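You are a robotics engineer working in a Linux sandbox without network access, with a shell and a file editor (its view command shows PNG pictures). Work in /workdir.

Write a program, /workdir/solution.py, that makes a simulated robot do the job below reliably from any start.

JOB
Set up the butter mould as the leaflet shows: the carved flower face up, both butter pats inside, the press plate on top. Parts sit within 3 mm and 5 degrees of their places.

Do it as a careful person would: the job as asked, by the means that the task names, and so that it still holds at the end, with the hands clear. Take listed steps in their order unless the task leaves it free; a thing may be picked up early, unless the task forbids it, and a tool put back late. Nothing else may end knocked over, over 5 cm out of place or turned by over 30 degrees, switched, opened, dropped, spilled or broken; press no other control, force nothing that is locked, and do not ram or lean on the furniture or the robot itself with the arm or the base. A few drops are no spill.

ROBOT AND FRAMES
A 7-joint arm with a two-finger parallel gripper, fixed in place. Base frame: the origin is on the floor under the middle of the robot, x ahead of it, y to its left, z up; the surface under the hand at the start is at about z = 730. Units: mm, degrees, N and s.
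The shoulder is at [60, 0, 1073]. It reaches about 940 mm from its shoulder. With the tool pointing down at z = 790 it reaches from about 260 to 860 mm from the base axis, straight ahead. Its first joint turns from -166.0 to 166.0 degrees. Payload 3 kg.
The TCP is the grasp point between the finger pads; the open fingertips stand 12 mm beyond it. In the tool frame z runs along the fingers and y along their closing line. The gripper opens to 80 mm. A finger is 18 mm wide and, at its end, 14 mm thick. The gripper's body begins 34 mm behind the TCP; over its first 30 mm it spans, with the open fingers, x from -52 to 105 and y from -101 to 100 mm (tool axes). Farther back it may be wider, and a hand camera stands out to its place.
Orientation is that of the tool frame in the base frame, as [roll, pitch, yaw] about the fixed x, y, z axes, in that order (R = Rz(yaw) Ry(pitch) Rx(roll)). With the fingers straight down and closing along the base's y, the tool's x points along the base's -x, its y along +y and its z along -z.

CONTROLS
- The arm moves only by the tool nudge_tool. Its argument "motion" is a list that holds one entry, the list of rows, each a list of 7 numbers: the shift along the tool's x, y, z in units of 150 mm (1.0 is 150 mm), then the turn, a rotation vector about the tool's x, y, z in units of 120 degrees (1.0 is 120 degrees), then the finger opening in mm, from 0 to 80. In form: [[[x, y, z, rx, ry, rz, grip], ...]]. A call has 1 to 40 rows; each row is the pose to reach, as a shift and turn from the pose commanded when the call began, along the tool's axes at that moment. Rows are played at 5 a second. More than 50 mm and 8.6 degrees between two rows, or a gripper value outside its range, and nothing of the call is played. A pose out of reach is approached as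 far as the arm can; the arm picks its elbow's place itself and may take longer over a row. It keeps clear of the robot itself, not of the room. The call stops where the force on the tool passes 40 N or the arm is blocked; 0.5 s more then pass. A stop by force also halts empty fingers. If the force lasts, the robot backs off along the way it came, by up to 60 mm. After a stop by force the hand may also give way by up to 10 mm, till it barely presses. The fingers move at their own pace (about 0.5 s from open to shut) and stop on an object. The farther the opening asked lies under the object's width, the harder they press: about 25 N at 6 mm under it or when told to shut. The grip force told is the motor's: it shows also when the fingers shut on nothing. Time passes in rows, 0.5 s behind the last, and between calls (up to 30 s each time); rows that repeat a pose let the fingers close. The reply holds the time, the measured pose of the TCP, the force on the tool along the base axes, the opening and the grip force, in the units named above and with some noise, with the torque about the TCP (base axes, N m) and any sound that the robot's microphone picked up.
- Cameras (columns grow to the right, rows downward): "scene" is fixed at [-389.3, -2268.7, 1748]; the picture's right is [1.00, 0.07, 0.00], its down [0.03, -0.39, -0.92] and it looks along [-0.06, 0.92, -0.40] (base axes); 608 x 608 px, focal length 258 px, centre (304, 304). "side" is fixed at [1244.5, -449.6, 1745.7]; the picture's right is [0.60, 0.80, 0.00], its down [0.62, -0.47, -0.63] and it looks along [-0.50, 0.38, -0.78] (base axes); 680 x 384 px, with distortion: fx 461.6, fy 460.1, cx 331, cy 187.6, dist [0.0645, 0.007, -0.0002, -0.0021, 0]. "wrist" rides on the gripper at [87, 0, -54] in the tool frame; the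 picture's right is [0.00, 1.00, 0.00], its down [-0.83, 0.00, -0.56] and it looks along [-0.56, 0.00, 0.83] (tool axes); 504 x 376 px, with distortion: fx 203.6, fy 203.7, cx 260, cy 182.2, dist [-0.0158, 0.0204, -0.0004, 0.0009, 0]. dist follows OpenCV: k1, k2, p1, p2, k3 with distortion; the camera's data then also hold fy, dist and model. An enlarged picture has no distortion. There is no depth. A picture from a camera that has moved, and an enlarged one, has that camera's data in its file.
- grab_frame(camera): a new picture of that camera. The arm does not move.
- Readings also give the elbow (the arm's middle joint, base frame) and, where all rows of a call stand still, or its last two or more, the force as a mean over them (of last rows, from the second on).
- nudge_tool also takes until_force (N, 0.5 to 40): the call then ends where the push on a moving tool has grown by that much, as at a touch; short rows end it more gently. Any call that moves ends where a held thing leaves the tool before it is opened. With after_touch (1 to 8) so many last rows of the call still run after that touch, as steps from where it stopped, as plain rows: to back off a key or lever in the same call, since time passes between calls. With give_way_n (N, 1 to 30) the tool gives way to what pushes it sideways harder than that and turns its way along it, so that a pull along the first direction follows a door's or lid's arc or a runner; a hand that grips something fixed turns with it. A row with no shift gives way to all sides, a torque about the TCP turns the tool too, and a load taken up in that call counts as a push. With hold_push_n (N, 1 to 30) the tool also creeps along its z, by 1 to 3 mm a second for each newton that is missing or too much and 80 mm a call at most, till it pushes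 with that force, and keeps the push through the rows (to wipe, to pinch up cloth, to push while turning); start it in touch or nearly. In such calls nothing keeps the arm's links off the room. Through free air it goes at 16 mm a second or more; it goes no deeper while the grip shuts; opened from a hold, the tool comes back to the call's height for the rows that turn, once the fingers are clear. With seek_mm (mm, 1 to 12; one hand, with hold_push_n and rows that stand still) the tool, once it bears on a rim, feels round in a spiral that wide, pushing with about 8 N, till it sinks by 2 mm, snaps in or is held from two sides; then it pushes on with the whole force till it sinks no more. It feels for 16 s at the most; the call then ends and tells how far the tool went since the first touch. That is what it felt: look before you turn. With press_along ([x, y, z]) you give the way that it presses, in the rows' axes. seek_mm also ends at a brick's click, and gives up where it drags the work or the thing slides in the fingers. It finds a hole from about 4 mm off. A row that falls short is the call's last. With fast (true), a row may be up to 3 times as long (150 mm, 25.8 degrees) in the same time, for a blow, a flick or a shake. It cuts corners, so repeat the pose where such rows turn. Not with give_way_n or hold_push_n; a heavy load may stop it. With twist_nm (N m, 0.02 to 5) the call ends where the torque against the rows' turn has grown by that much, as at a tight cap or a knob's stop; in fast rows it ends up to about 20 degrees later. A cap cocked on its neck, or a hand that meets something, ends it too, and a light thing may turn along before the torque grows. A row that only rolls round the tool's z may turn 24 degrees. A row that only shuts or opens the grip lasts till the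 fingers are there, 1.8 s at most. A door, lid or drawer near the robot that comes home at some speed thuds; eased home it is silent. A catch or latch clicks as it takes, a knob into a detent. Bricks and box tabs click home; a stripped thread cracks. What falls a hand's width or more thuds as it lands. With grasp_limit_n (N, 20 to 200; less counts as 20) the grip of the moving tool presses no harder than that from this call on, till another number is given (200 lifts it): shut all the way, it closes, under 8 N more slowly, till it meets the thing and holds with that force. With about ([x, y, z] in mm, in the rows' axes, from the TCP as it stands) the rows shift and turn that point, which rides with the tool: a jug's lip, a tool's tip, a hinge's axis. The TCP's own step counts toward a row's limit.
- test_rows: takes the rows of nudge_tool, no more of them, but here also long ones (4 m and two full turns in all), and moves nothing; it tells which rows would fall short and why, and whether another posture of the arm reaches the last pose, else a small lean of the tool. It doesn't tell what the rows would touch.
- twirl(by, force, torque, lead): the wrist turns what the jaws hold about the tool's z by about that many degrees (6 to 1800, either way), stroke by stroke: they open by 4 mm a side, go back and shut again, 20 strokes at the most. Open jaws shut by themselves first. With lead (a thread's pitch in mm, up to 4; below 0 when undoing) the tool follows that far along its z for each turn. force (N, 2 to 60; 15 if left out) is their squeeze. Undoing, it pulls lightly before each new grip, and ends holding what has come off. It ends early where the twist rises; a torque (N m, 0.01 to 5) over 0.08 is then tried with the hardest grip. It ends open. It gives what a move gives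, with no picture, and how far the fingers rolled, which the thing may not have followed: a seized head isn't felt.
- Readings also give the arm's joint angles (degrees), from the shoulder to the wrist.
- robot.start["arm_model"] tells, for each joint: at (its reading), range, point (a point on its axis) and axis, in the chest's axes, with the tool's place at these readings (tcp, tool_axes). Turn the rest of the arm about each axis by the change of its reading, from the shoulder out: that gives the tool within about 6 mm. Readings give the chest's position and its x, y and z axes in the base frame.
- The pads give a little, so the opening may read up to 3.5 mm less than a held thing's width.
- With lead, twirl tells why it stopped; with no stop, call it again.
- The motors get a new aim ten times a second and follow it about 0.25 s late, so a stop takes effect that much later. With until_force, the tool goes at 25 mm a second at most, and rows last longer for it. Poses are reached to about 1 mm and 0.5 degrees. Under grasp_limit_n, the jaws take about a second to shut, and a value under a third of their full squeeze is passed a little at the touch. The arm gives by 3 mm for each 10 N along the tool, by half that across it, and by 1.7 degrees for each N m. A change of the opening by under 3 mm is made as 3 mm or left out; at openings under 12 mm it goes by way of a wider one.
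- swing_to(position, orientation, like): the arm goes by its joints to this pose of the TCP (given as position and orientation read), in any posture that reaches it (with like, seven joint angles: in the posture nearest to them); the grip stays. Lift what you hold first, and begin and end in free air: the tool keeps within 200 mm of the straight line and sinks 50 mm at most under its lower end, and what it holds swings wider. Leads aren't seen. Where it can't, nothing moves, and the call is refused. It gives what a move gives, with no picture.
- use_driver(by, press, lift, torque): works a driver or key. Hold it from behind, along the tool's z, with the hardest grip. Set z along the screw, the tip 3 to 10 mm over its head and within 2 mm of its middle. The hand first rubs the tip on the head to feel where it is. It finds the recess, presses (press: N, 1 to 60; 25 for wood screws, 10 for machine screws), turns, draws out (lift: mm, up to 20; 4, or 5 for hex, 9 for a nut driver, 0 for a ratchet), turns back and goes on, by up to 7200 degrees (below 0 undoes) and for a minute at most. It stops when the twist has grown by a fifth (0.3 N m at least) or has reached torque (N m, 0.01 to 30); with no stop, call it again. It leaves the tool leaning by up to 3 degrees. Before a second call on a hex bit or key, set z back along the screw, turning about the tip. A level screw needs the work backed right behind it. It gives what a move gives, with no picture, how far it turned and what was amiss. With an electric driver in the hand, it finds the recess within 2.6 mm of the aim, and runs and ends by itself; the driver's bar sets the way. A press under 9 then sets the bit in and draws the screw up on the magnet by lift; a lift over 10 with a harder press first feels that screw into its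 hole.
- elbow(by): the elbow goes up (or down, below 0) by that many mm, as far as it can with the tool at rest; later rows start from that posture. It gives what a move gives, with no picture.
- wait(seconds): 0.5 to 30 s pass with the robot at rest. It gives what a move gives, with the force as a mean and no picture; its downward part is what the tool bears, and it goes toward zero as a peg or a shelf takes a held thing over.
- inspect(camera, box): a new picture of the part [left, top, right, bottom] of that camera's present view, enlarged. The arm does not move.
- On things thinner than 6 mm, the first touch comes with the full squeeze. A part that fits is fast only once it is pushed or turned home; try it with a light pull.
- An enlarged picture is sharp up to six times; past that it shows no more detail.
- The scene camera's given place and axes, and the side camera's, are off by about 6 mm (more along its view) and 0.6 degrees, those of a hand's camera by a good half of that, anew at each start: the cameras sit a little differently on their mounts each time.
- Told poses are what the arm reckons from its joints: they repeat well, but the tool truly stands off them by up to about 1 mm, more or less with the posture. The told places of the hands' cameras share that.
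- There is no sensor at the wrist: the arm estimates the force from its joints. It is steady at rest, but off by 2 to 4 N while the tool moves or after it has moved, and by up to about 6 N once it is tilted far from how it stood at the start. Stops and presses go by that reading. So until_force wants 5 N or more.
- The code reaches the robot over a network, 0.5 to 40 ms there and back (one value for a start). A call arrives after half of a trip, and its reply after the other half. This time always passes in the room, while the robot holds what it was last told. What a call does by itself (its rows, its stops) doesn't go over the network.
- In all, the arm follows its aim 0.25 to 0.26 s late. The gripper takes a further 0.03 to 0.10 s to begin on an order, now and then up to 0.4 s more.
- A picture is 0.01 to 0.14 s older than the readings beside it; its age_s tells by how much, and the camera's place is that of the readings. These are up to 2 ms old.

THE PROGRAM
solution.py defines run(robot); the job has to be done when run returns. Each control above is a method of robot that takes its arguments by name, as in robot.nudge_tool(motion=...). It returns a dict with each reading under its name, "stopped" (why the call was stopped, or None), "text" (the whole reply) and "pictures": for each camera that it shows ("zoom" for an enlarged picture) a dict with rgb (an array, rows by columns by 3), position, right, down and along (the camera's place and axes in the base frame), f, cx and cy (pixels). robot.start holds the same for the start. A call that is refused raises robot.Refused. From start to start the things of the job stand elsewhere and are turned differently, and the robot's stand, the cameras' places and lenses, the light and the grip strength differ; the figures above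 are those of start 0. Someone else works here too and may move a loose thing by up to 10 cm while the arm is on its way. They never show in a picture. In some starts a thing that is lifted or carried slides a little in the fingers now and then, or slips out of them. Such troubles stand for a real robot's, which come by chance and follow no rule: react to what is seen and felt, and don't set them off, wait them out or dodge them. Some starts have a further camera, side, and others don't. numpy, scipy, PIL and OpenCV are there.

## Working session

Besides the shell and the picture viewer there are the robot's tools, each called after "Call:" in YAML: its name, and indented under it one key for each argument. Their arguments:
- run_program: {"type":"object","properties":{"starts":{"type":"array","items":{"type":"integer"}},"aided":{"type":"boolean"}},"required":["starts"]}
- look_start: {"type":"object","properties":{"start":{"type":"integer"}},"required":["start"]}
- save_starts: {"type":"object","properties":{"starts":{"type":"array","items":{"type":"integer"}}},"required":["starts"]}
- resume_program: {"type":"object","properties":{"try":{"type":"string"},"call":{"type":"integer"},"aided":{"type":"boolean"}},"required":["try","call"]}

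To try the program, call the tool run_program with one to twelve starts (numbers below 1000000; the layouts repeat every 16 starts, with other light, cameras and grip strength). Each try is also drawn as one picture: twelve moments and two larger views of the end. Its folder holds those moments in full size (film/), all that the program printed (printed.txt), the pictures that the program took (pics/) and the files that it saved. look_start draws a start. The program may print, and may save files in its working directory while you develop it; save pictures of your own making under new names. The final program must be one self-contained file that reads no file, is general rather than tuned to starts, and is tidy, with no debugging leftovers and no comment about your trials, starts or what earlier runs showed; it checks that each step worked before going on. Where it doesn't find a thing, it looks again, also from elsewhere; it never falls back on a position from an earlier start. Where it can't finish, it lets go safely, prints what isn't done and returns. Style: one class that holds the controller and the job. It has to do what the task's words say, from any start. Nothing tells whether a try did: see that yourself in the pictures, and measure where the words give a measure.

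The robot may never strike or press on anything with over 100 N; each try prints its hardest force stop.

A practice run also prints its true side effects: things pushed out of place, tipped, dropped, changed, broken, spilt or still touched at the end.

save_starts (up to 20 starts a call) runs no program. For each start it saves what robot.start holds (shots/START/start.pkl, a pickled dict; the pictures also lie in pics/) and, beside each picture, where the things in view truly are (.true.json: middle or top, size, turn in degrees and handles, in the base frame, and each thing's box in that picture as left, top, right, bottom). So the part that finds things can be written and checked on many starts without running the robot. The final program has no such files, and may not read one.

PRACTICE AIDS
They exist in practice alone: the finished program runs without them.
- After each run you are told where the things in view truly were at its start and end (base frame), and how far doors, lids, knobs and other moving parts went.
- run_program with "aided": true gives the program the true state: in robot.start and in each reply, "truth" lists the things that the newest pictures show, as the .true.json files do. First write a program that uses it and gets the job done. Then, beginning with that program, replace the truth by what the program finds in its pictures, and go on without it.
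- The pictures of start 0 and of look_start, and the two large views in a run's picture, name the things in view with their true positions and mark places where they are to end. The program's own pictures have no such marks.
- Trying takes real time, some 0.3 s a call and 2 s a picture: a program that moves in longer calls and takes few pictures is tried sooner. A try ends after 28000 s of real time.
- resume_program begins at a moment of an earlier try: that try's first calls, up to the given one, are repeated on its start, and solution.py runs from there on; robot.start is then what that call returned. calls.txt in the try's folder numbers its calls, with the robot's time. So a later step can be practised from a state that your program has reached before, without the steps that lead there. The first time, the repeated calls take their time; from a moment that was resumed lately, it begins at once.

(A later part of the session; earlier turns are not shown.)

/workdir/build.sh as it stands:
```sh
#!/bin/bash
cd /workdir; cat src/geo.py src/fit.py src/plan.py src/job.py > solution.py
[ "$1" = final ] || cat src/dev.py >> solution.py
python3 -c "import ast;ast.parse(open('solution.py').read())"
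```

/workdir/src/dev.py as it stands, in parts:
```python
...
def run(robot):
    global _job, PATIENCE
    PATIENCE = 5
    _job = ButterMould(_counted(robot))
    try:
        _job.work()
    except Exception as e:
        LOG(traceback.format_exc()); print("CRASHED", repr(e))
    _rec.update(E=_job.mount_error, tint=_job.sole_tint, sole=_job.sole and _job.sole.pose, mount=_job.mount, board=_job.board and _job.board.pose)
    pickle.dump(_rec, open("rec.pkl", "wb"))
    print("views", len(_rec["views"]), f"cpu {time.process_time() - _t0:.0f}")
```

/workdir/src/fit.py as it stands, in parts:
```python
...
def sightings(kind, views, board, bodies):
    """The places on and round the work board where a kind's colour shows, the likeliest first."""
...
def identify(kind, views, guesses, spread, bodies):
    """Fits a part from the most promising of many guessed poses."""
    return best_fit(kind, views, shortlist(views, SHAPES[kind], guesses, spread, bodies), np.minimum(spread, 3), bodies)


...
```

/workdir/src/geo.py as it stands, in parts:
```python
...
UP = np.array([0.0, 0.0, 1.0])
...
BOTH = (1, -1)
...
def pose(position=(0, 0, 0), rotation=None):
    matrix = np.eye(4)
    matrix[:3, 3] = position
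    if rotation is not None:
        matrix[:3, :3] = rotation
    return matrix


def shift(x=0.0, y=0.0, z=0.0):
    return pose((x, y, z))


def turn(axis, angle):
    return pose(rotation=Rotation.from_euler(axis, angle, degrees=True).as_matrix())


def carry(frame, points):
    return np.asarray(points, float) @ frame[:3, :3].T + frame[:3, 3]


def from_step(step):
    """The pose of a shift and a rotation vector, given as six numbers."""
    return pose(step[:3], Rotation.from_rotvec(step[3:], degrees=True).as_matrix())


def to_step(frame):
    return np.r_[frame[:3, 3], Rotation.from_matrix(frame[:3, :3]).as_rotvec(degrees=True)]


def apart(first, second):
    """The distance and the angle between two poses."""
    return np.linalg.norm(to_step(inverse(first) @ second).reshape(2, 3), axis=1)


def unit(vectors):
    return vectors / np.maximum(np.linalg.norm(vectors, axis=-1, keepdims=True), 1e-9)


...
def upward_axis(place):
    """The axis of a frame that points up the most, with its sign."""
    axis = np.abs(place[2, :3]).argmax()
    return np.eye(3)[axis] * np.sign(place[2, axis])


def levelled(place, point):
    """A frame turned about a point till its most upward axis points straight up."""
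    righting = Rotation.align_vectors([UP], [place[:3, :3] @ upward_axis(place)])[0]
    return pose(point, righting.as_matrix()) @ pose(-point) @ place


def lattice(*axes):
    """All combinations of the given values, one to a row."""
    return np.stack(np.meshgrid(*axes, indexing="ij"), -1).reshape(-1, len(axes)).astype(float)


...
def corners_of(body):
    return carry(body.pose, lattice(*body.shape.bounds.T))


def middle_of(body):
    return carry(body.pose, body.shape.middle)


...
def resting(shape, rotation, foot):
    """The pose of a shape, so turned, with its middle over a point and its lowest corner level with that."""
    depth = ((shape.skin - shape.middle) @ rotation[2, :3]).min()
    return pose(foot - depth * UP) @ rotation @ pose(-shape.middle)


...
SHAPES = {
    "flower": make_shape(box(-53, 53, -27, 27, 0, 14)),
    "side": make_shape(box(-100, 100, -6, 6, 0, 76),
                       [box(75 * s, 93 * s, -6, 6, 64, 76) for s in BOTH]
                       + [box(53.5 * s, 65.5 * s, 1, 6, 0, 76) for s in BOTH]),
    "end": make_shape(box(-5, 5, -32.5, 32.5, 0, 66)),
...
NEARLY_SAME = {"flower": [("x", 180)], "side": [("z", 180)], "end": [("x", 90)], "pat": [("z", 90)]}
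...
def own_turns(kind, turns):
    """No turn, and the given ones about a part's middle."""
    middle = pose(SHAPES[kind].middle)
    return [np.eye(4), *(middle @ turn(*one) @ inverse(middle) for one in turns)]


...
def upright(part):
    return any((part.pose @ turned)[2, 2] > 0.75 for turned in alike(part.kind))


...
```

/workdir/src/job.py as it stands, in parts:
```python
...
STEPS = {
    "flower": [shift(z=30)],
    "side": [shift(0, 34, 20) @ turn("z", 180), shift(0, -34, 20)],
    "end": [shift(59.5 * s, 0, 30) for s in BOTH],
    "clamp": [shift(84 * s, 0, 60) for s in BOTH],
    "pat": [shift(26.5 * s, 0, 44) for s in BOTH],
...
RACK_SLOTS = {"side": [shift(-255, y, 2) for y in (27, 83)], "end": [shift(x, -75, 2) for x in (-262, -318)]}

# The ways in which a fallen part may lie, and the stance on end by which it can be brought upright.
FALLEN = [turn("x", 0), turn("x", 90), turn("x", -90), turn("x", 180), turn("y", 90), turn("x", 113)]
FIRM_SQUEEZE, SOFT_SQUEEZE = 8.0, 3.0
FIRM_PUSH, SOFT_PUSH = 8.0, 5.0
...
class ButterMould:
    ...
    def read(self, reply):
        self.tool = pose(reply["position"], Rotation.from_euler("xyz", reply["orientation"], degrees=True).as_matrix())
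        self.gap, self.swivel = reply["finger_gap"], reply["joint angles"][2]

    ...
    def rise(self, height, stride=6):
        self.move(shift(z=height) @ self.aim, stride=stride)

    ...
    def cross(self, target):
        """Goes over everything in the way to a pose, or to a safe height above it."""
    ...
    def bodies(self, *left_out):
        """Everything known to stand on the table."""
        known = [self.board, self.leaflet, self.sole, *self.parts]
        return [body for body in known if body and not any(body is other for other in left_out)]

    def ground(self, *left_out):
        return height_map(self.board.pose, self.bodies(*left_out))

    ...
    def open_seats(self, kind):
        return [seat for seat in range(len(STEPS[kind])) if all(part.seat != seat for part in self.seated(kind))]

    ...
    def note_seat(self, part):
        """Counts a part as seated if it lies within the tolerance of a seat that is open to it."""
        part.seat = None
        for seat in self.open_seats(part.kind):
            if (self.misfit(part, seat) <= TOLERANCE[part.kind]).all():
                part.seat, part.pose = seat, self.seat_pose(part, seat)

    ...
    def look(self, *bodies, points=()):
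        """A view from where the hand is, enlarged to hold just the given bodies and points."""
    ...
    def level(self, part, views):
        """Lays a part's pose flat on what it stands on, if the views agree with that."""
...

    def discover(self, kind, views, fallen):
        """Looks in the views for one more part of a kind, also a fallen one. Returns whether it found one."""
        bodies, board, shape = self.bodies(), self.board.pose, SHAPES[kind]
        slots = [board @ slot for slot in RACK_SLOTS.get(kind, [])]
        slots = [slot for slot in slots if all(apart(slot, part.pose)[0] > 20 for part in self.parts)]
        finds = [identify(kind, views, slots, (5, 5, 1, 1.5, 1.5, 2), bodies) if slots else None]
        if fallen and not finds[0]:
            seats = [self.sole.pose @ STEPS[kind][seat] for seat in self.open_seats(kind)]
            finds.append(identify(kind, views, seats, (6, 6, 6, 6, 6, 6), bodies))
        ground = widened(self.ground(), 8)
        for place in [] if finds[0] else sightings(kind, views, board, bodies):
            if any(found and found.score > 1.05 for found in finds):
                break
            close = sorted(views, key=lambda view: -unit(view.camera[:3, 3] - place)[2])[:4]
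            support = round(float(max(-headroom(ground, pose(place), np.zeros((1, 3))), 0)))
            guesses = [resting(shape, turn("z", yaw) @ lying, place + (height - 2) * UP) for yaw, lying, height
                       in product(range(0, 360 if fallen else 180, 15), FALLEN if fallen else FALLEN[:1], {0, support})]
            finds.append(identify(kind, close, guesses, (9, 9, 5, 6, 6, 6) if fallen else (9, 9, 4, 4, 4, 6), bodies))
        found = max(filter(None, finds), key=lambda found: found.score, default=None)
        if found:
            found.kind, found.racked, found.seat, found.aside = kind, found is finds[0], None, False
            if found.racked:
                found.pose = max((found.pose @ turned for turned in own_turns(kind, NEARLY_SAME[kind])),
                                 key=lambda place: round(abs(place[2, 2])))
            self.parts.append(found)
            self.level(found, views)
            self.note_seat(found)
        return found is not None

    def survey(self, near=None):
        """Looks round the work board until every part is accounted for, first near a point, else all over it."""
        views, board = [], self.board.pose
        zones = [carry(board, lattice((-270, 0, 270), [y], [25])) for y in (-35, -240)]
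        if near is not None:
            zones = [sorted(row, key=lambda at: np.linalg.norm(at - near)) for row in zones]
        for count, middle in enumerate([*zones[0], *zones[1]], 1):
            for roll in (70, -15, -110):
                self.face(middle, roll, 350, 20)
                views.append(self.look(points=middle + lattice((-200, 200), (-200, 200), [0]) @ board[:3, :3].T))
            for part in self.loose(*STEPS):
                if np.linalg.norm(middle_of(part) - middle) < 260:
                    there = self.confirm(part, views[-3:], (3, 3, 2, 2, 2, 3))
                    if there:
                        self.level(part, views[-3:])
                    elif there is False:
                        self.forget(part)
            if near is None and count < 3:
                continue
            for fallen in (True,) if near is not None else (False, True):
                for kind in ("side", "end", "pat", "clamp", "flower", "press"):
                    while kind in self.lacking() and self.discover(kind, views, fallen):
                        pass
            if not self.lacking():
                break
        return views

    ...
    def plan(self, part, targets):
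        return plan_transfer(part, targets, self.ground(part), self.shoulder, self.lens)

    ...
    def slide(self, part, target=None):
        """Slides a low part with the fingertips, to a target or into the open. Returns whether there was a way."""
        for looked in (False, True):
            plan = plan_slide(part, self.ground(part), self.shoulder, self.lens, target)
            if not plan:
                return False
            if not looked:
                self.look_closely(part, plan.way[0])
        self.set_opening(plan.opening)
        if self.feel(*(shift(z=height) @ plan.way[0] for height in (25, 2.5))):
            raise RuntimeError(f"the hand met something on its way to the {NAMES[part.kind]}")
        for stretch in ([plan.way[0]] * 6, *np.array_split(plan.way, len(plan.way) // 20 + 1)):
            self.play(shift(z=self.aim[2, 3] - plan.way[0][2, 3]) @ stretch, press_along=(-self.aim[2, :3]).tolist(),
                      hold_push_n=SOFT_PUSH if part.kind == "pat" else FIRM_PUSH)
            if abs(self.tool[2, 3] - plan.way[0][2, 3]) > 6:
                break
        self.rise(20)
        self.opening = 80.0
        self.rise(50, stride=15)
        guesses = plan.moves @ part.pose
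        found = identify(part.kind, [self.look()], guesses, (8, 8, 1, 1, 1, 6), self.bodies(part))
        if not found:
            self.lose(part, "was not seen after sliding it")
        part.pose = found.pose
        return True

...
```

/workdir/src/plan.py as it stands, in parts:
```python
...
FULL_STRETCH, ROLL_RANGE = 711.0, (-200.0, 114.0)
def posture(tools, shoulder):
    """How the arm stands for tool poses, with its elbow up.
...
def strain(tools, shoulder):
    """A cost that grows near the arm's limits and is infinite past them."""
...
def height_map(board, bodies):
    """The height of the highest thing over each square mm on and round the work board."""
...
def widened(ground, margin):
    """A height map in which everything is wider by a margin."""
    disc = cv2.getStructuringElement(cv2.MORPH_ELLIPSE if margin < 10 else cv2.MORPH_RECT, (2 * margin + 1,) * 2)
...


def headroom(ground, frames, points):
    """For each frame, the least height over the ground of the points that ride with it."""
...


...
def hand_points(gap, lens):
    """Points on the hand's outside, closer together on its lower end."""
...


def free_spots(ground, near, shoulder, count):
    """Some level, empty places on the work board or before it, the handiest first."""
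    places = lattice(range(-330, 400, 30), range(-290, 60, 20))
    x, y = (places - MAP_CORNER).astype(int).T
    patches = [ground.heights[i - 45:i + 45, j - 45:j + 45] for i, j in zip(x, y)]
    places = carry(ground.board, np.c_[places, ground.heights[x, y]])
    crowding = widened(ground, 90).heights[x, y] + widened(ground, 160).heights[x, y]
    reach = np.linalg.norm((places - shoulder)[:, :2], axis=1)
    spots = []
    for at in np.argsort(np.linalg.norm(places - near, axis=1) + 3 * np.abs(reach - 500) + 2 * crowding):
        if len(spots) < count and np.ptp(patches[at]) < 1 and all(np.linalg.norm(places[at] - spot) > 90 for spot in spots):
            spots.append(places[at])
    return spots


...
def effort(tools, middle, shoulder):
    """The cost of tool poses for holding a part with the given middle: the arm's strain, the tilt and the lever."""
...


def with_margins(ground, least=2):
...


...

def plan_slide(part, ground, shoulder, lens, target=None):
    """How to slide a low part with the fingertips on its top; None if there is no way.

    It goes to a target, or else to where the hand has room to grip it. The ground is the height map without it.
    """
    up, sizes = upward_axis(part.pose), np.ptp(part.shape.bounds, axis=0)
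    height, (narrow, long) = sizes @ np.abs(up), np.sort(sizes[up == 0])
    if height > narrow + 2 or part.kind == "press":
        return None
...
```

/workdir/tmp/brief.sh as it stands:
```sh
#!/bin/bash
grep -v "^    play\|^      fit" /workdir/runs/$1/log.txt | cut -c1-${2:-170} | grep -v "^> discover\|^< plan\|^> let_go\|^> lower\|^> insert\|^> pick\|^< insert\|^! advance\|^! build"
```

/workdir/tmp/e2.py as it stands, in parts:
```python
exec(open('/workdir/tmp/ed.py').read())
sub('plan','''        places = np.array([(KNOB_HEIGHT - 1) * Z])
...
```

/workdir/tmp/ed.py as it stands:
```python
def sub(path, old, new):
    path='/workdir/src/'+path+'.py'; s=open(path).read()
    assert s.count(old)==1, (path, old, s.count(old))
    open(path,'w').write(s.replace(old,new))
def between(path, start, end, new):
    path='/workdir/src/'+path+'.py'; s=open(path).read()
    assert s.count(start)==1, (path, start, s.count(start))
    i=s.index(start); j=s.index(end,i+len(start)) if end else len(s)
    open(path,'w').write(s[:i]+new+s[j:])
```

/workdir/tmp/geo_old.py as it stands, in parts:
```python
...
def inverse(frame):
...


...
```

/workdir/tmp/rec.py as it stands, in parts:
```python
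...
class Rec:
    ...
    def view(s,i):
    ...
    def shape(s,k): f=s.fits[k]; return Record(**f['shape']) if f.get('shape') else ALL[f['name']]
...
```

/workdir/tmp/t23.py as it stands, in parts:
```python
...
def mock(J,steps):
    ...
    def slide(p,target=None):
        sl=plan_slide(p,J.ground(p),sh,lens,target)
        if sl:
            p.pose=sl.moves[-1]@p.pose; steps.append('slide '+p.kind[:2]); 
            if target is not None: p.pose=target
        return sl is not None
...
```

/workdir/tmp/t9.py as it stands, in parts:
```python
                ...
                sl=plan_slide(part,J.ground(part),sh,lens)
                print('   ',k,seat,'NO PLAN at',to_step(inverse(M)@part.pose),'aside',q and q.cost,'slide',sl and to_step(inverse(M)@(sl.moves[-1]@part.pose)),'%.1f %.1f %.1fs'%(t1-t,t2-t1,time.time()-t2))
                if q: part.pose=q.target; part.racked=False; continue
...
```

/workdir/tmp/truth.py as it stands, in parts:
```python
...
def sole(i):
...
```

```bash
cd /workdir && cat tmp/h1.txt; cut -c1-150 tmp/h2.txt | head -50; ps aux --sort=-%cpu | head -5; free -m
```

```text
2 OK   side up-y tilt0 at[ 14 -14  50] si>x c11 t38/53|si>z c7 t30/60|si>seat c1 t8/8 50s
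3 OK   side up+y tilt11 at[-95 -39  42] si>x c9 t48/52|si>z c7 t37/53|si>seat c0 t0/0 48s
5 OK   side up+z tilt11 at[-108   16   72] si>seat c1 t11/0|si>seat c1 t0/0 2s
6 OK   side up+y tilt19 at[-52  85  30] si>x c8 t18/60|si>z c6 t52/38|si>seat c1 t0/0 50s
7 FAIL side up+y tilt38 at[-16 -77  28]  76s
8 OK   side up+y tilt15 at[-62  89  34] si>x c7 t23/52|si>seat c1 t8/8|si>z c6 t52/38|si>seat c1 t0/0 53s
0 OK   flower up+z tilt23 at[141  85  27] fl>seat c5 t1/23 1s
1 OK   flower up+z tilt20 at[160  68  25] fl>seat c5 t20/0 1s
2 OK   flower up+z tilt0 at[237  97   7] fl>seat c4 t0/0 1s
3 OK   flower up+z tilt0 at[214  90   7] fl>seat c5 t0/0 1s
4 OK   flower up+z tilt0 at[ 0  0 43] fl>seat c3 t0/0 0s
5 OK   flower up+z tilt0 at[-6 -3 43] fl>seat c3 t0/0 0s
6 OK   flower up+z tilt0 at[109  42  37] fl>seat c3 t0/0 0s
7 OK   flower up+z tilt0 at[160  94   7] fl>seat c3 t0/0 0s
8 OK   flower up+z tilt0 at[71 31 37] fl>seat c3 t0/0 0s
9 OK   flower up+z tilt0 at[74 35 37] fl>seat c3 t0/0 0s
10 OK   flower up+z tilt0 at[ 0  0 43] fl>seat c3 t0/0 0s
11 OK   flower up+z tilt0 at[149 137   7] slide fl|fl>seat c3 t0/0 2s
12 OK   flower up+z tilt0 at[199  85   7] fl>seat c3 t0/0 1s
13 OK   flower up+z tilt25 at[149  12  27] fl>seat c4 t25/0 0s
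14 FAIL flower up+z tilt43 at[23 82 23]  22s
15 FAIL flower up+y tilt44 at[90 81 24] pa>z c0 t0/0 94s
16 OK   flower up+z tilt0 at[170 100   7] fl>seat c3 t8/8 0s
17 OK   flower up+z tilt0 at[200  83   7] fl>seat c4 t0/0 1s
18 OK   flower up+z tilt0 at[ 0  0 43] fl>seat c3 t0/0 0s
19 OK   flower up+z tilt0 at[114  48  37] fl>seat c3 t0/0 0s
20 OK   flower up+z tilt0 at[202 100   7] slide fl|fl>seat c3 t0/0 2s
21 FAIL flower up+z tilt37 at[141  88  22] pa>z c0 t0/0 6s
22 OK   flower up+z tilt0 at[194  74   7] fl>seat c4 t0/0 1s
23 OK   flower up+z tilt0 at[151  89   7] fl>seat c3 t0/0 0s
0 OK   press up+z tilt0 at[264  57   9] pr>seat c0 t0/0 1s
1 OK   press up+z tilt0 at[263  99   9] pr>seat c0 t0/0 0s
2 OK   press up+z tilt0 at[330  80   9] pr>seat c0 t0/0 1s
3 OK   press up+z tilt0 at[350 145   9] pr>seat c2 t22/23 0s
5 OK   press up+z tilt12 at[ -5  -1 103] pr>seat c1 t12/0 0s
6 OK   press up+z tilt0 at[201  35   9] pr>seat c0 t0/0 1s
7 OK   press up+z tilt0 at[328  78   9] pr>seat c0 t0/0 1s
8 OK   press up+y tilt21 at[221 -29  28] pr>y c3 t14/8|pr>z c5 t45/45|pr>seat c0 t0/0 7s
9 OK   press up+x tilt32 at[131  54  49] pr>z c3 t28/30|pr>seat c0 t0/0 2s
11 OK   press up+z tilt10 at[389  59   7] pr>seat c1 t10/8 0s
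12 OK   press up+z tilt0 at[372 139   9] pr>seat c0 t0/0 1s
13 OK   press up+z tilt0 at[305 131   9] pr>seat c0 t0/0 1s
14 OK   press up+z tilt0 at[235  91   9] pr>seat c0 t0/0 0s
15 OK   press up+z tilt0 at[189  52   9] pr>seat c0 t0/0 0s
16 OK   press up+z tilt0 at[325  70   9] pr>seat c1 t15/15 0s
17 OK   press up+z tilt0 at[337 127   9] pr>seat c1 t15/15 1s
18 OK   press up+z tilt5 at[ 2  0 99] pr>seat c0 t5/0 0s
19 OK   press up+z tilt0 at[183  76   9] pr>seat c0 t0/0 1s
20 OK   press up+z tilt0 at[360 112   9] pr>seat c2 t23/23 0s
21 OK   press up+z tilt0 at[239  93   9] pr>seat c0 t0/0 0s
22 OK   press up+z tilt0 at[369  61   9] pr>seat c0 t0/0 0s
23 OK   press up+z tilt0 at[309  73   9] pr>seat c0 t0/0 1s
0 OK   pat up+z tilt0 at[286 -87  21] pa>seat c2 t0/0 1s
1 OK   pat up+z tilt0 at[185 -72  21] pa>seat c3 t0/0|pa>seat c3 t0/0 4s
2 OK   pat up+x tilt39 at[-26  -1  95] pa>z c3 t21/30|pa>seat c3 t0/0 3s
3 OK   pat up+x tilt0 at[ 27   2 110] pa>z c4 t45/45|pa>seat c3 t0/0 4s
USER       PID %CPU %MEM    VSZ   RSS TTY      STAT START   TIME COMMAND
root      3766  0.3  0.0      0     0 ?        I    03:36   0:28 [kdamond.0]
root         1  0.3  0.3  65712 13544 ?        S<Ll 00:39   0:59 /process_api --firecracker-init --addr 0.0.0.0:2024 --max-ws-buffer-size 32768 --block-local-connections --log-vsock-port 5002 --control-vsock-port 5001 --listen-vsock-port 2024 --tcp-readiness-only --auth-required
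               total        used        free      shared  buff/cache   available
Mem:            3984         481        3240          13         489        3503
Swap:              0           0           0
```

```bash
cd /workdir && export OMP_NUM_THREADS=1 && cat > tmp/e3.py <<'EOF'
exec(open('/workdir/tmp/ed.py').read())
between('geo','def levelled(','def lattice(','''def levelled(place, point, axis=None):
    """A frame turned about a point till one of its axes, by default the most upward, points straight up."""
    righting = Rotation.align_vectors([UP], [place[:3, :3] @ (upward_axis(place) if axis is None else axis)])[0]
    return pose(point, righting.as_matrix()) @ pose(-point) @ place


''')
between('plan','def plan_slide(',None,'''def steps_into_the_open(top, height, length, ground, shoulder, lens):
    """Level steps, the shortest first, after which the hand has room to grip a flat part with the given top."""
    steps = lattice(range(-240, 241, 20), range(-240, 241, 20), [0], [0], [0], range(-90, 91, 30))
    steps = steps[np.argsort(np.linalg.norm(steps * [1, 1, 0, 0, 0, 3], axis=1))[1:]]
    centre = pose(top[:3, 3])
    ends = centre @ np.array([from_step(step) for step in steps]) @ inverse(centre) @ top
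    grips = np.vstack([ends @ turn("z", 90) @ shift(0.15 * s * length, 0, min(height - 15, 0)) for s in BOTH])
    roomy = headroom(widened(ground, 12), grips, hand_points(80, lens)) > 0
    return steps[(roomy & (posture(grips, shoulder).stretch < FULL_STRETCH - 15)).reshape(2, -1).any(0)]


def plan_slide(part, ground, shoulder, lens, target=None):
    """How to slide a flat part with the fingertips on its top; None if there is no way.

    It goes to a target, or else into the open; a leaning part sinks flat as it goes.
    The ground is the height map without it.
    """
    sizes, middle = np.ptp(part.shape.bounds, axis=0), middle_of(part)
    up = upward_axis(part.pose / np.r_[sizes ** 0.25, 1])
    height, (width, length) = sizes @ np.abs(up), np.sort(sizes[up == 0])
    if height > width + 2 or part.kind == "press":
        return None
    flat = shift(z=corners_of(part)[:, 2].min() + height / 2 - middle[2]) @ levelled(part.pose, middle, up)
    along, centre, opening = np.eye(3)[(sizes * (up == 0)).argmax()], pose(middle), np.clip(length - 56, 0, 70)
    top = flat @ pose(part.shape.middle + height / 2 * up, np.c_[np.cross(up, along), along, -up])
    tools = np.array([top @ turn("z", yaw) @ turn("y", pitch) @ shift(9 * np.sign(pitch), 0, -12)
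                      for pitch, yaw in product((0, 15, -15), (0, 180))])
    tools = tools[np.argsort(effort(tools, middle, shoulder))]
    skin, hand, grounds = carry(part.pose, part.shape.skin), hand_points(opening, lens), with_margins(ground)
    lifts = -headroom(height_map(ground.board, [part]), tools, hand)
    if target is None:
        steps = steps_into_the_open(top, height, length, ground, shoulder, lens)
    else:
        steps = [to_step(inverse(centre) @ target @ inverse(flat) @ centre) * [1, 1, 0, 0, 0, 1]]
    for step in steps:
        distance = np.linalg.norm(step[:2])
        shares = np.linspace(0, 1, int(max(distance / (3 if lifts.min() > 5 else 8), abs(step[5]) / 4)) + 2)
        moves = centre @ np.array([from_step(step * share) for share in shares]) @ inverse(centre)
        if target is None and headroom(grounds[0], moves[2:], skin).min(initial=0) < -4:
            continue
        for way, lift in zip(moves @ tools[:, None], lifts):
            room = headroom(grounds[target is None], way, hand) + lift * np.maximum(1 - shares * distance / 40, 0)
            if np.isfinite(strain(way, shoulder)).all() and room.min() > 2:
                return Record(way=shift(z=lift) @ way, sinking=lift, opening=opening, places=moves @ flat)
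    return None
''')
sub('job','''            if abs(self.tool[2, 3] - plan.way[0][2, 3]) > 6:
                break
        self.rise(20)
''','''            if not -6 < plan.way[0][2, 3] - self.tool[2, 3] < plan.sinking + 6:
                break
        self.rise(20 + plan.sinking)
''')
sub('job','''        guesses = plan.moves @ part.pose
        found = identify(part.kind, [self.look()], guesses, (8, 8, 1, 1, 1, 6), self.bodies(part))
''','''        found = identify(part.kind, [self.look()], plan.places, (8, 8, 1, 1, 1, 6), self.bodies(part))
''')
EOF
python3 tmp/e3.py; sed -i 's/sl.moves\[-1\]@p.pose/sl.places[-1]/' tmp/t23.py; sed -i 's/sl.moves\[-1\]@part.pose/sl.places[-1]/g' tmp/t9.py; cat tmp/h1.txt | cut -c1-170; timeout 500 python3 tmp/t23.py flower 11,14,15,20,21;
```

```text
2 OK   side up-y tilt0 at[ 14 -14  50] si>x c11 t38/53|si>z c7 t30/60|si>seat c1 t8/8 50s
3 OK   side up+y tilt11 at[-95 -39  42] si>x c9 t48/52|si>z c7 t37/53|si>seat c0 t0/0 48s
5 OK   side up+z tilt11 at[-108   16   72] si>seat c1 t11/0|si>seat c1 t0/0 2s
6 OK   side up+y tilt19 at[-52  85  30] si>x c8 t18/60|si>z c6 t52/38|si>seat c1 t0/0 50s
7 FAIL side up+y tilt38 at[-16 -77  28]  76s
8 OK   side up+y tilt15 at[-62  89  34] si>x c7 t23/52|si>seat c1 t8/8|si>z c6 t52/38|si>seat c1 t0/0 53s
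9 FAIL side up+y tilt24 at[10 95 23]  69s
10 OK   side up+z tilt0 at[-136   65   38] si>seat c0 t0/0 0s
11 OK   flower up+z tilt0 at[149 137   7] slide fl|fl>seat c3 t0/0 2s
14 OK   flower up+z tilt43 at[23 82 23] slide fl|fl>seat c3 t0/0 23s
15 OK   flower up+y tilt44 at[90 81 24] slide fl|fl>seat c3 t0/0 48s
20 OK   flower up+z tilt0 at[202 100   7] slide fl|fl>seat c3 t0/0 2s
21 OK   flower up+z tilt37 at[141  88  22] slide fl|fl>seat c3 t0/0 3s
```

```bash
cd /workdir && export OMP_NUM_THREADS=1 && (timeout 560 python3 tmp/t23.py side 7,9,14 > tmp/h1.txt 2>&1 &) ; timeout 500 python3 tmp/t23.py end,clamp 0 24 > tmp/h2.txt 2>&1; cut -c1-160 tmp/h2.txt; cat tmp/h1.txt
```

```text
2 OK   end up-x tilt0 at[-16   1 101] en>z c9 t52/38|en>seat c0 t0/0 8s
3 OK   end up+x tilt0 at[-169  -21    5] en>x c5 t0/0|en>z c10 t53/38|en>seat c0 t0/0 43s
5 OK   end up+z tilt0 at[-133  -24   33] en>seat c0 t0/0|en>seat c3 t0/0 4s
6 OK   end up-y tilt44 at[-40   0 115] en>z c2 t40/8|en>seat c0 t0/0 6s
7 FAIL end up-x tilt30 at[-166  -11   21] en>seat c0 t0/0 41s
8 OK   end up-y tilt21 at[-106   12   62] en>z c7 t42/53|en>seat c0 t0/0|en>seat c0 t0/0 7s
9 OK   end up+z tilt0 at[ 43  -3 129] en>seat c0 t0/0 0s
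10 OK   end up+z tilt0 at[-118  -36   63] en>seat c5 t15/15 1s
11 OK   end up+z tilt20 at[-129  -26   33] en>z c3 t10/30|en>seat c0 t0/0 5s
13 OK   end up+z tilt18 at[-115  -21   63] en>seat c2 t19/8|en>seat c0 t0/0 2s
14 OK   end up-x tilt0 at[-243  -60   21] en>z c10 t38/53|en>seat c0 t0/0 4s
15 OK   end up+x tilt0 at[-89   0 101] en>z c7 t37/52|en>seat c0 t0/0|en>seat c0 t0/0 14s
17 OK   end up-y tilt45 at[-77   0 114] en>z c2 t18/30|en>seat c0 t0/0 4s
21 OK   end up+z tilt0 at[-200  -45   33] en>seat c0 t0/0|en>seat c1 t8/8 2s
0 OK   clamp up+z tilt0 at[ 234 -159   16] cl>seat c2 t0/0 1s
1 OK   clamp up+z tilt6 at[ 274 -147   21] cl>seat c2 t0/0|cl>seat c2 t1/8 3s
2 OK   clamp up+z tilt45 at[-88   0  94] cl>y c8 t56/52|cl>z c5 t52/38|cl>seat c2 t0/0 37s
3 OK   clamp up+x tilt0 at[ 58 -33 104] cl>y c11 t37/52|cl>z c6 t45/45|cl>seat c2 t0/0 41s
5 OK   clamp up+z tilt0 at[ 74   1 122] cl>seat c2 t0/0|cl>seat c2 t0/0 3s
6 OK   clamp up-x tilt0 at[165   0   8] cl>x c5 t8/8|cl>y c8 t45/45|cl>z c5 t52/38|cl>seat c2 t0/0 102s
7 OK   clamp up+z tilt21 at[-64 -19 106] cl>seat c3 t13/8|cl>seat c2 t0/0 4s
8 OK   clamp up+z tilt0 at[165 -18  26] cl>seat c2 t0/0|cl>seat c3 t0/0 3s
9 OK   clamp up+z tilt14 at[ 84  -9 103] cl>seat c2 t10/8 1s
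10 OK   clamp up+z tilt0 at[249 -20  26] cl>seat c2 t0/0 1s
11 OK   clamp up+z tilt19 at[118 -36  42] cl>seat c4 t12/8 1s
12 OK   clamp up+x tilt0 at[355 -89   8] cl>seat c2 t0/0|cl>y c8 t45/45|cl>z c6 t37/52|cl>seat c2 t0/0 38s
13 OK   clamp up-y tilt0 at[75  0 83] cl>z c6 t45/45|cl>seat c2 t0/0|cl>seat c2 t0/0 7s
14 OK   clamp up+z tilt0 at[275 -55  26] cl>seat c2 t0/0 1s
15 OK   clamp up+x tilt33 at[-90   0  96] cl>y c8 t44/60|cl>seat c2 t0/0|cl>z c5 t52/38|cl>seat c2 t0/0 48s
16 OK   clamp up+x tilt0 at[367 -62   8] cl>y c10 t30/60|cl>z c5 t52/38|cl>seat c2 t0/0 46s
7 OK   side up+y tilt38 at[-16 -77  28] slide si|si>seat c1 t8/8|si>x c9 t30/60|si>z c7 t30/60|si>seat c1 t15/15 149s
9 OK   side up+y tilt24 at[10 95 23] slide si|si>x c9 t30/60|si>z c7 t30/60|si>seat c1 t8/8 113s
14 FAIL side up-y tilt0 at[-238   82   22]  67s
14 FAIL side up-y tilt0 at[-238   82   22]  78s
15 OK   side up+z tilt3 at[  5 -34  63] si>seat c1 t12/15|si>seat c1 t8/8 3s
```

```bash
cd /workdir && export OMP_NUM_THREADS=1 && cat > tmp/e4.py <<'EOF'
exec(open('/workdir/tmp/ed.py').read())
sub('job','''# The ways in which a fallen part may lie, and the stance on end by which it can be brought upright.
FALLEN = [turn("x", 0), turn("x", 90), turn("x", -90), turn("x", 180), turn("y", 90), turn("x", 113)]
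''','''
# The ways in which a part may lie: upright, on another face, or leaning with an edge on the ground.
STANDING = [np.eye(4)]
FALLEN = [turn("x", angle) for angle in (0, 90, 113, 180, -90)] + [turn("y", 90)]
LEANING = [turn(axis, quarter + lean) @ turn("x", first) for (axis, first), quarter, lean
           in product((("x", 0), ("y", 0), ("y", 90)), range(0, 360, 90), (23, 45, 67))]

''')
between('job','    def discover(','    def survey(','''    def find_racked(self, kind, views):
        """A board of a kind that stands in a slot of its rack and is not yet known; None if there is none."""
        slots = [self.board.pose @ slot for slot in RACK_SLOTS.get(kind, [])]
        slots = [slot for slot in slots if all(apart(slot, part.pose)[0] > 20 for part in self.parts)]
        found = identify(kind, views, slots, (5, 5, 1, 1.5, 1.5, 2), self.bodies())
        if found and abs(found.pose[2, 2]) < 0.5:
            found.pose = found.pose @ own_turns(kind, NEARLY_SAME[kind])[1]
        return found

    def find_loose(self, kind, views, fallen):
        """The best fit of one more part of a kind, anywhere in the views; None if there is none."""
        bodies, ground = self.bodies(), self.ground()
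        seats = [self.sole.pose @ STEPS[kind][seat] for seat in self.open_seats(kind) if fallen]
        finds = [identify(kind, views, seats, (6, 6, 6, 6, 6, 6), bodies)]
        places = sightings(kind, views, self.board.pose, bodies)
        for stances, place in [*product([FALLEN if fallen else STANDING], places), *product([LEANING] * fallen, places[:2])]:
            if not any(found and found.score > 1.05 for found in finds):
                close = sorted(views, key=lambda view: -unit(view.camera[:3, 3] - place)[2])[:4]
                guesses = ways_to_lie(SHAPES[kind], place, stances, ground)
                finds.append(identify(kind, close, guesses, (9, 9, 5, 6, 6, 6) if fallen else (9, 9, 4, 4, 4, 6), bodies))
        return max(filter(None, finds), key=lambda found: found.score, default=None)

    def discover(self, kind, views, fallen):
        """Looks in the views for one more part of a kind, if asked also a fallen one. Returns whether it found one."""
        racked = self.find_racked(kind, views)
        found = racked or self.find_loose(kind, views, fallen)
        if found:
            found.kind, found.racked, found.seat, found.aside = kind, found is racked, None, False
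            self.parts.append(found)
            self.level(found, views)
            self.note_seat(found)
        return found is not None

''')
sub('plan','''def free_spots(''','''def ways_to_lie(shape, place, stances, ground):
    """Poses of a shape in some stances at a place: on the work board, and on top of what is known to be there."""
    low = [resting(shape, turn("z", yaw) @ stance, place - 2 * UP) for yaw, stance in product(range(0, 360, 15), stances)]
    lifts = [-headroom(ground, guess, shape.skin) for guess in low]
    return low + [shift(z=lift) @ guess for guess, lift in zip(low, lifts) if lift > 8]


def free_spots(''')
EOF
python3 tmp/e4.py; cat tmp/t6.py | head -40
```

```text
from lib import *
ims=[]
for s in (2,3,6,10,13,0):
    V=loadviews(f'runs/008_start{s}'); E,S=pickle.load(open(f'tmp/cal{s}.pkl','rb'))
    sole=Record(shape=SOLE,pose=S)
    ref=np.median(np.vstack(upward_tints([mk(V[f'cal{i}'],E) for i in range(10)],sole,[])),0)
    vs=[mk(V[k],E,ref) for k in ('loose0','loose1','loose2','rack0','rack1')]
    B=S@shift(y=10); fb=fit(vs,WORK_BOARD,B,(5,5,1,.1,.1,1),[sole]); print(s,'board',to_step(inverse(B)@fb.pose),fb.support)
    bodies=[sole,Record(shape=LEAFLET,pose=B@LEAFLET_PLACE),Record(shape=WORK_BOARD,pose=B@shift(z=-1))]
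    tp=trueparts(s)
    def rep(k,b,t):
        if b is None: print('   ',k,'none',round(time.time()-t,1)); return
        e=min((to_step(inverse(T@turn('z',a))@b.pose) for kk,T,_ in tp if kk==k for a in (0,90,180,270)),key=np.linalg.norm,default=None)
        print('   ',k,e,round(b.support,2),b.points,round(b.colour,2),round(time.time()-t,1)); bodies.append(b)
    for k,p in (('side',(-255,27)),('side',(-255,83)),('end',(-262,-75)),('end',(-318,-75))):
        t=time.time(); rep(k,identify(k,vs,[B@shift(*p,2)@turn('z',a) for a in ((0,180) if k=='side' else (0,))],(5,5,2,2,2,2),bodies),t)
    for k in ('pat','pat','clamp','clamp','flower','press'):
        t=time.time(); P=sightings(k,vs,B,bodies)
        for p in P:
            b=identify(k,vs,[pose(p-[0,0,2])@turn('z',a) for a in range(0,90 if k=='pat' else 180,15)],(9,9,4,4,4,6),bodies); rep(k,b,t)
            if b: break
    ims.append(draw(vs[1],bodies[3:],bodies)[::-1,::-1])
mont(ims,3,'tmp/a.png')
```

```bash
cd /workdir && export OMP_NUM_THREADS=1 && sed -i 's/    PATIENCE = 5/    PATIENCE = 7/' src/dev.py && ./build.sh && python3 -m pyflakes solution.py 2>/dev/null | head; python3 -c "
import solution" ; rm -f log.txt; pkill -f t23.py
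```

```text
(no output)
```

Call:
run_program:
  starts: [4,14,9,10,2]

```text
start 4: the program ran to its end; ended at 767 s after 406 calls; force stops 0; side effects: none; picture: runs/024_start4/film.png
truly, at the start (base frame, mm): carved flower plate middle [850.0, -62.0, 747.0], turned 87.0 degrees; grooved side board middle [787.0, 395.0, 780.0], turned -90.0 degrees; dark end board middle [685.0, 458.0, 775.0], turned -90.0 degrees; red clamp middle [577.0, -64.0, 761.0], turned 129.0 degrees; butter pat middle [686.0, -130.0, 761.0], turned 83.0 degrees; grooved side board middle [843.0, 395.0, 780.0], turned -90.0 degrees; dark end board middle [685.0, 402.0, 775.0], turned -90.0 degrees; red clamp middle [681.0, -249.0, 761.0], turned -167.0 degrees; butter pat middle [755.0, -80.0, 761.0], turned -90.0 degrees; knobbed press plate middle [862.0, -220.0, 767.0], turned -82.0 degrees
truly, at the end (base frame, mm): carved flower plate middle [750.0, 140.0, 777.0], turned 90.0 degrees; grooved side board middle [785.0, 141.0, 798.0], turned 90.0 degrees; dark end board middle [750.0, 199.0, 803.0], turned -90.0 degrees; red clamp middle [751.0, 224.0, 826.0], turned 90.0 degrees; butter pat middle [751.0, 167.0, 805.0], turned 90.0 degrees; grooved side board middle [716.0, 141.0, 798.0], turned -90.0 degrees; dark end board middle [750.0, 81.0, 803.0], turned -90.0 degrees; red clamp middle [751.0, 57.0, 826.0], turned -90.0 degrees; butter pat middle [750.0, 114.0, 805.0], turned -91.0 degrees; knobbed press plate middle [753.0, 141.0, 853.0], turned -90.0 degrees; butter mould sole middle [750.0, 140.0, 758.0], turned -90.0 degrees; blue work board middle [760.0, 140.0, 743.0], turned -90.0 degrees; butter mould leaflet middle [1023.0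, 146.0, 863.0], turned -91.0 degrees
Setback: the butter pat slipped out of the fingers.
Setback: the butter pat does not sit in its place.
The butter mould is set up.
views 112 cpu 89

start 14: the program ran to its end; ended at 902 s after 478 calls; force stops 0; side effects: none; picture: runs/024_start14/film.png
truly, at the start (base frame, mm): carved flower plate middle [511.0, 657.0, 747.0], turned 138.0 degrees; grooved side board middle [242.0, 800.0, 780.0], turned -45.0 degrees; dark end board middle [125.0, 773.0, 775.0], turned -45.0 degrees; red clamp middle [573.0, 346.0, 766.0], turned -45.0 degrees; butter pat middle [466.0, 351.0, 761.0], turned 144.0 degrees; grooved side board middle [281.0, 840.0, 780.0], turned -45.0 degrees; dark end board middle [165.0, 733.0, 775.0], turned -45.0 degrees; red clamp middle [608.0, 311.0, 766.0], turned -45.0 degrees; butter pat middle [535.0, 465.0, 761.0], turned -70.0 degrees; knobbed press plate middle [764.0, 431.0, 767.0], turned -159.0 degrees; butter mould sole middle [396.0, 594.0, 758.0], turned -45.0 degrees; blue work board middle [403.0, 601.0, 743.0], turned -45.0 degrees; breakfast tray middle [484.0, 272.0, 580.0], turned -45.0 degrees
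truly, at the end (base frame, mm): carved flower plate middle [396.0, 594.0, 777.0], turned 135.0 degrees; grooved side board middle [419.0, 618.0, 798.0], turned 135.0 degrees; dark end board middle [353.0, 636.0, 803.0], turned -45.0 degrees; red clamp middle [454.0, 536.0, 826.0], turned -45.0 degrees; butter pat middle [415.0, 577.0, 805.0], turned 135.0 degrees; grooved side board middle [371.0, 570.0, 798.0], turned -45.0 degrees; dark end board middle [437.0, 553.0, 803.0], turned -45.0 degrees; red clamp middle [336.0, 654.0, 826.0], turned -45.0 degrees; butter pat middle [375.0, 614.0, 805.0], turned -45.0 degrees; knobbed press plate middle [396.0, 594.0, 853.0], turned -45.0 degrees; butter mould sole middle [396.0, 594.0, 758.0], turned -45.0 degrees; blue work board middle [403.0, 601.0, 743.0], turned -45.0 degrees; butter mould leaflet middle [604.0, 771.0, 863.0], turned -45.0 degrees
Setback: there is no way to take the flower plate.
Setback: there is no way to take the flower plate.
Setback: there is no way to take the flower plate.
Setback: there is no way to take the flower plate.
Setback: the flower plate slipped out of the fingers.
The butter mould is set up.
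views 129 cpu 118

start 9: the program ran to its end; ended at 667 s after 354 calls; force stops 0; side effects: none; picture: runs/024_start9/film.png
truly, at the start (base frame, mm): carved flower plate middle [755.0, -185.0, 747.0], turned 91.0 degrees; grooved side board middle [687.0, 295.0, 780.0], turned -90.0 degrees; dark end board middle [585.0, 358.0, 775.0], turned -90.0 degrees; red clamp middle [485.0, -112.0, 756.0], turned -5.0 degrees; butter pat middle [573.0, -136.0, 761.0], turned 94.0 degrees; grooved side board middle [743.0, 295.0, 780.0], turned -90.0 degrees; dark end board middle [585.0, 302.0, 775.0], turned -90.0 degrees; red clamp middle [600.0, -310.0, 766.0], turned -90.0 degrees; butter pat middle [655.0, -180.0, 761.0], turned -90.0 degrees; knobbed press plate middle [780.0, -338.0, 767.0], turned 150.0 degrees; butter mould sole middle [650.0, 40.0, 758.0], turned -90.0 degrees; blue work board middle [660.0, 40.0, 743.0], turned -90.0 degrees
truly, at the end (base frame, mm): grooved side board middle [684.0, 41.0, 798.0], turned 90.0 degrees; dark end board middle [649.0, 100.0, 803.0], turned -90.0 degrees; red clamp middle [649.0, -43.0, 826.0], turned 90.0 degrees; butter pat middle [651.0, 14.0, 805.0], turned 90.0 degrees; grooved side board middle [615.0, 40.0, 798.0], turned -90.0 degrees; dark end board middle [649.0, -19.0, 803.0], turned -90.0 degrees; red clamp middle [650.0, 124.0, 826.0], turned -90.0 degrees; butter pat middle [651.0, 66.0, 805.0], turned -90.0 degrees; knobbed press plate middle [649.0, 41.0, 853.0], turned -90.0 degrees; butter mould sole middle [650.0, 40.0, 758.0], turned -90.0 degrees; blue work board middle [660.0, 40.0, 743.0], turned -90.0 degrees; butter mould leaflet middle [926.0,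 24.0, 863.0], turned -91.0 degrees
Setback: the butter pat is no longer where it was.
The butter mould is set up.
views 98 cpu 82

start 10: the program ran to its end; ended at 782 s after 429 calls; force stops 1, the hardest at 40 N; side effects: none; picture: runs/024_start10/film.png
truly, at the start (base frame, mm): carved flower plate middle [787.0, -18.0, 747.0], turned 88.0 degrees; grooved side board middle [687.0, 345.0, 780.0], turned -90.0 degrees; dark end board middle [585.0, 408.0, 775.0], turned -90.0 degrees; red clamp middle [597.0, -184.0, 766.0], turned 94.0 degrees; butter pat middle [524.0, -58.0, 761.0], turned 82.0 degrees; grooved side board middle [743.0, 345.0, 780.0], turned -90.0 degrees; dark end board middle [585.0, 352.0, 775.0], turned -90.0 degrees; red clamp middle [613.0, -300.0, 761.0], turned -171.0 degrees; butter pat middle [722.0, -161.0, 761.0], turned -1.0 degrees; knobbed press plate middle [732.0, -282.0, 767.0], turned 169.0 degrees; butter mould sole middle [650.0, 90.0, 758.0], turned -90.0 degrees; blue work board middle [660.0, 90.0, 743.0], turned -90.0 degrees
truly, at the end (base frame, mm): carved flower plate middle [650.0, 91.0, 777.0], turned 90.0 degrees; grooved side board middle [685.0, 91.0, 798.0], turned 90.0 degrees; dark end board middle [651.0, 151.0, 803.0], turned -90.0 degrees; red clamp middle [651.0, 175.0, 826.0], turned 90.0 degrees; butter pat middle [651.0, 118.0, 805.0], turned 90.0 degrees; grooved side board middle [617.0, 91.0, 798.0], turned -90.0 degrees; dark end board middle [651.0, 32.0, 803.0], turned -90.0 degrees; red clamp middle [651.0, 9.0, 826.0], turned -90.0 degrees; butter pat middle [651.0, 65.0, 805.0], turned 90.0 degrees; knobbed press plate middle [652.0, 93.0, 853.0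], turned -90.0 degrees; butter mould sole middle [650.0, 91.0, 758.0], turned -90.0 degrees; blue work board middle [660.0, 90.0, 743.0], turned -90.0 degrees; butter mould leaflet middle [933.0, 91.0, 863.0], turned -90.0 degrees
Setback: the arm was stopped: stopped in row 1: the force on the tool passed its limit at 40 N (the readings are from after the stop); the commanded pose is now the measured one.
Setback: the end board slipped out of the fingers.
The butter mould is set up.
views 119 cpu 86

start 2: the program ran to its end; ended at 701 s after 387 calls; force stops 0; side effects: none; picture: runs/024_start2/film.png
truly, at the start (base frame, mm): carved flower plate middle [747.0, -197.0, 747.0], turned -19.0 degrees; grooved side board middle [687.0, 295.0, 780.0], turned -90.0 degrees; dark end board middle [585.0, 358.0, 775.0], turned -90.0 degrees; red clamp middle [600.0, -260.0, 766.0], turned -90.0 degrees; butter pat middle [527.0, -194.0, 761.0], turned 51.0 degrees; grooved side board middle [743.0, 295.0, 780.0], turned -90.0 degrees; dark end board middle [585.0, 302.0, 775.0], turned -90.0 degrees; red clamp middle [549.0, -352.0, 761.0], turned -10.0 degrees; butter pat middle [617.0, -164.0, 761.0], turned 17.0 degrees; knobbed press plate middle [730.0, -290.0, 767.0], turned 0.0 degrees; butter mould sole middle [650.0, 40.0, 758.0], turned -90.0 degrees; blue work board middle [660.0, 40.0, 743.0], turned -90.0 degrees
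truly, at the end (base frame, mm): grooved side board middle [685.0, 41.0, 798.0], turned 90.0 degrees; dark end board middle [649.0, 99.0, 803.0], turned -90.0 degrees; red clamp middle [650.0, 124.0, 826.0], turned -90.0 degrees; butter pat middle [649.0, 14.0, 805.0], turned 90.0 degrees; grooved side board middle [616.0, 41.0, 798.0], turned -90.0 degrees; dark end board middle [649.0, -18.0, 803.0], turned -90.0 degrees; red clamp middle [650.0, -43.0, 826.0], turned 90.0 degrees; knobbed press plate middle [651.0, 41.0, 853.0], turned 90.0 degrees; butter mould sole middle [650.0, 40.0, 758.0], turned -90.0 degrees; blue work board middle [660.0, 40.0, 743.0], turned -90.0 degrees; butter mould leaflet middle [931.0, 11.0, 863.0], turned -92.0 degrees
Setback: the butter pat does not sit in its place.
Setback: the butter pat does not sit in its place.
The butter mould is set up.
views 108 cpu 77
```

```bash
cd /workdir; ls runs/024_start4; tmp/brief.sh 024_start4 | tail -22; echo ------; tmp/brief.sh 024_start10 | tail -16
```

```text
calls.txt
film
film.png
log.txt
pics
printed.txt
rec.pkl
solution.py
< see_work seat [-26.22   0.41  44.     0.     0.     0.05] grip [ -0.5   -0.12  44.4   -0.    -0.   -89.97]
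< see_work seat [-26.18   0.34  44.     0.     0.     0.01] grip [ -0.49  -0.35  44.01  -0.    -0.   -90.03]
< see_work seat [-26.2    0.32  44.     0.     0.     0.03] grip [ -0.54  -0.28  43.73   0.    -0.   -90.04]
< lower True [-26.26   0.53  65.45   0.1    0.14 179.9 ]
> check_placed pat 1 t=700 call=365 cpu=82
< misfit pat [1.16 0.68]
> advance press t=704 call=369 cpu=83
< pick gap=32.0 at [ 860.69 -220.02  739.58    0.     -0.    -82.  ]
< see_work seat [ 0.09 -0.12 86.   -0.   -0.   -0.04] grip [  0.1    0.49  40.71  17.39 -17.75  88.82]
< see_work seat [ 0.02 -0.07 86.   -0.   -0.   -0.  ] grip [  0.17   1.01  40.61  17.58 -18.25  88.9 ]
< see_work seat [ 0.04 -0.14 86.   -0.   -0.   -0.01] grip [  0.35   1.76  40.62  17.31 -18.03  88.65]
< see_work seat [ 0.03  0.2  86.    0.   -0.   -0.04] grip [  0.13   1.08  40.44  17.29 -17.74  89.15]
< lower True [ 0.01  0.97 86.22  0.3   0.05 -0.42]
> check_placed press 0 t=744 call=390 cpu=85
< misfit press [2.2  0.81]
> check_mould t=748 call=394 cpu=86
< misfit side [2.5  0.64]
< misfit side [0.49 0.59]
< misfit clamp [0.36 0.89]
< misfit clamp [0.58 0.84]
< misfit press [2.44 0.67]
> free_hand t=763 call=404 cpu=89
------
< see_work seat [-0.01  0.64 86.    0.    0.    0.06] grip [ -0.51   0.31  40.07   0.65  -1.38 149.94]
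< see_work seat [-0.18  0.56 86.    0.    0.    0.09] grip [ -0.43   0.3   40.57   0.44  -0.63 149.76]
< see_work seat [ 0.09  0.22 86.    0.    0.    0.1 ] grip [ -1.63   1.2   37.23  -0.    -4.53 149.33]
< see_work seat [-0.13  0.34 86.   -0.   -0.   -0.  ] grip [ -1.16   0.3   38.9   -0.31  -2.95 149.8 ]
< see_work seat [-0.19  0.41 86.    0.   -0.    0.02] grip [ -1.04   0.58  39.65  -0.18  -1.79 149.78]
< see_work seat [-0.19  0.76 86.   -0.   -0.   -0.  ] grip [ -0.93   0.83  40.29  -0.54   0.01 149.9 ]
< lower True [-0.56  1.83 86.58  1.63 -0.05 -0.12]
> check_placed press 0 t=761 call=414 cpu=82
< misfit press [2.2  1.09]
> check_mould t=764 call=418 cpu=83
< misfit side [1.13 2.13]
< misfit side [0.58 1.01]
< misfit clamp [0.67 2.74]
< misfit clamp [0.67 1.34]
< misfit press [2.3  1.61]
> free_hand t=779 call=427 cpu=86
```

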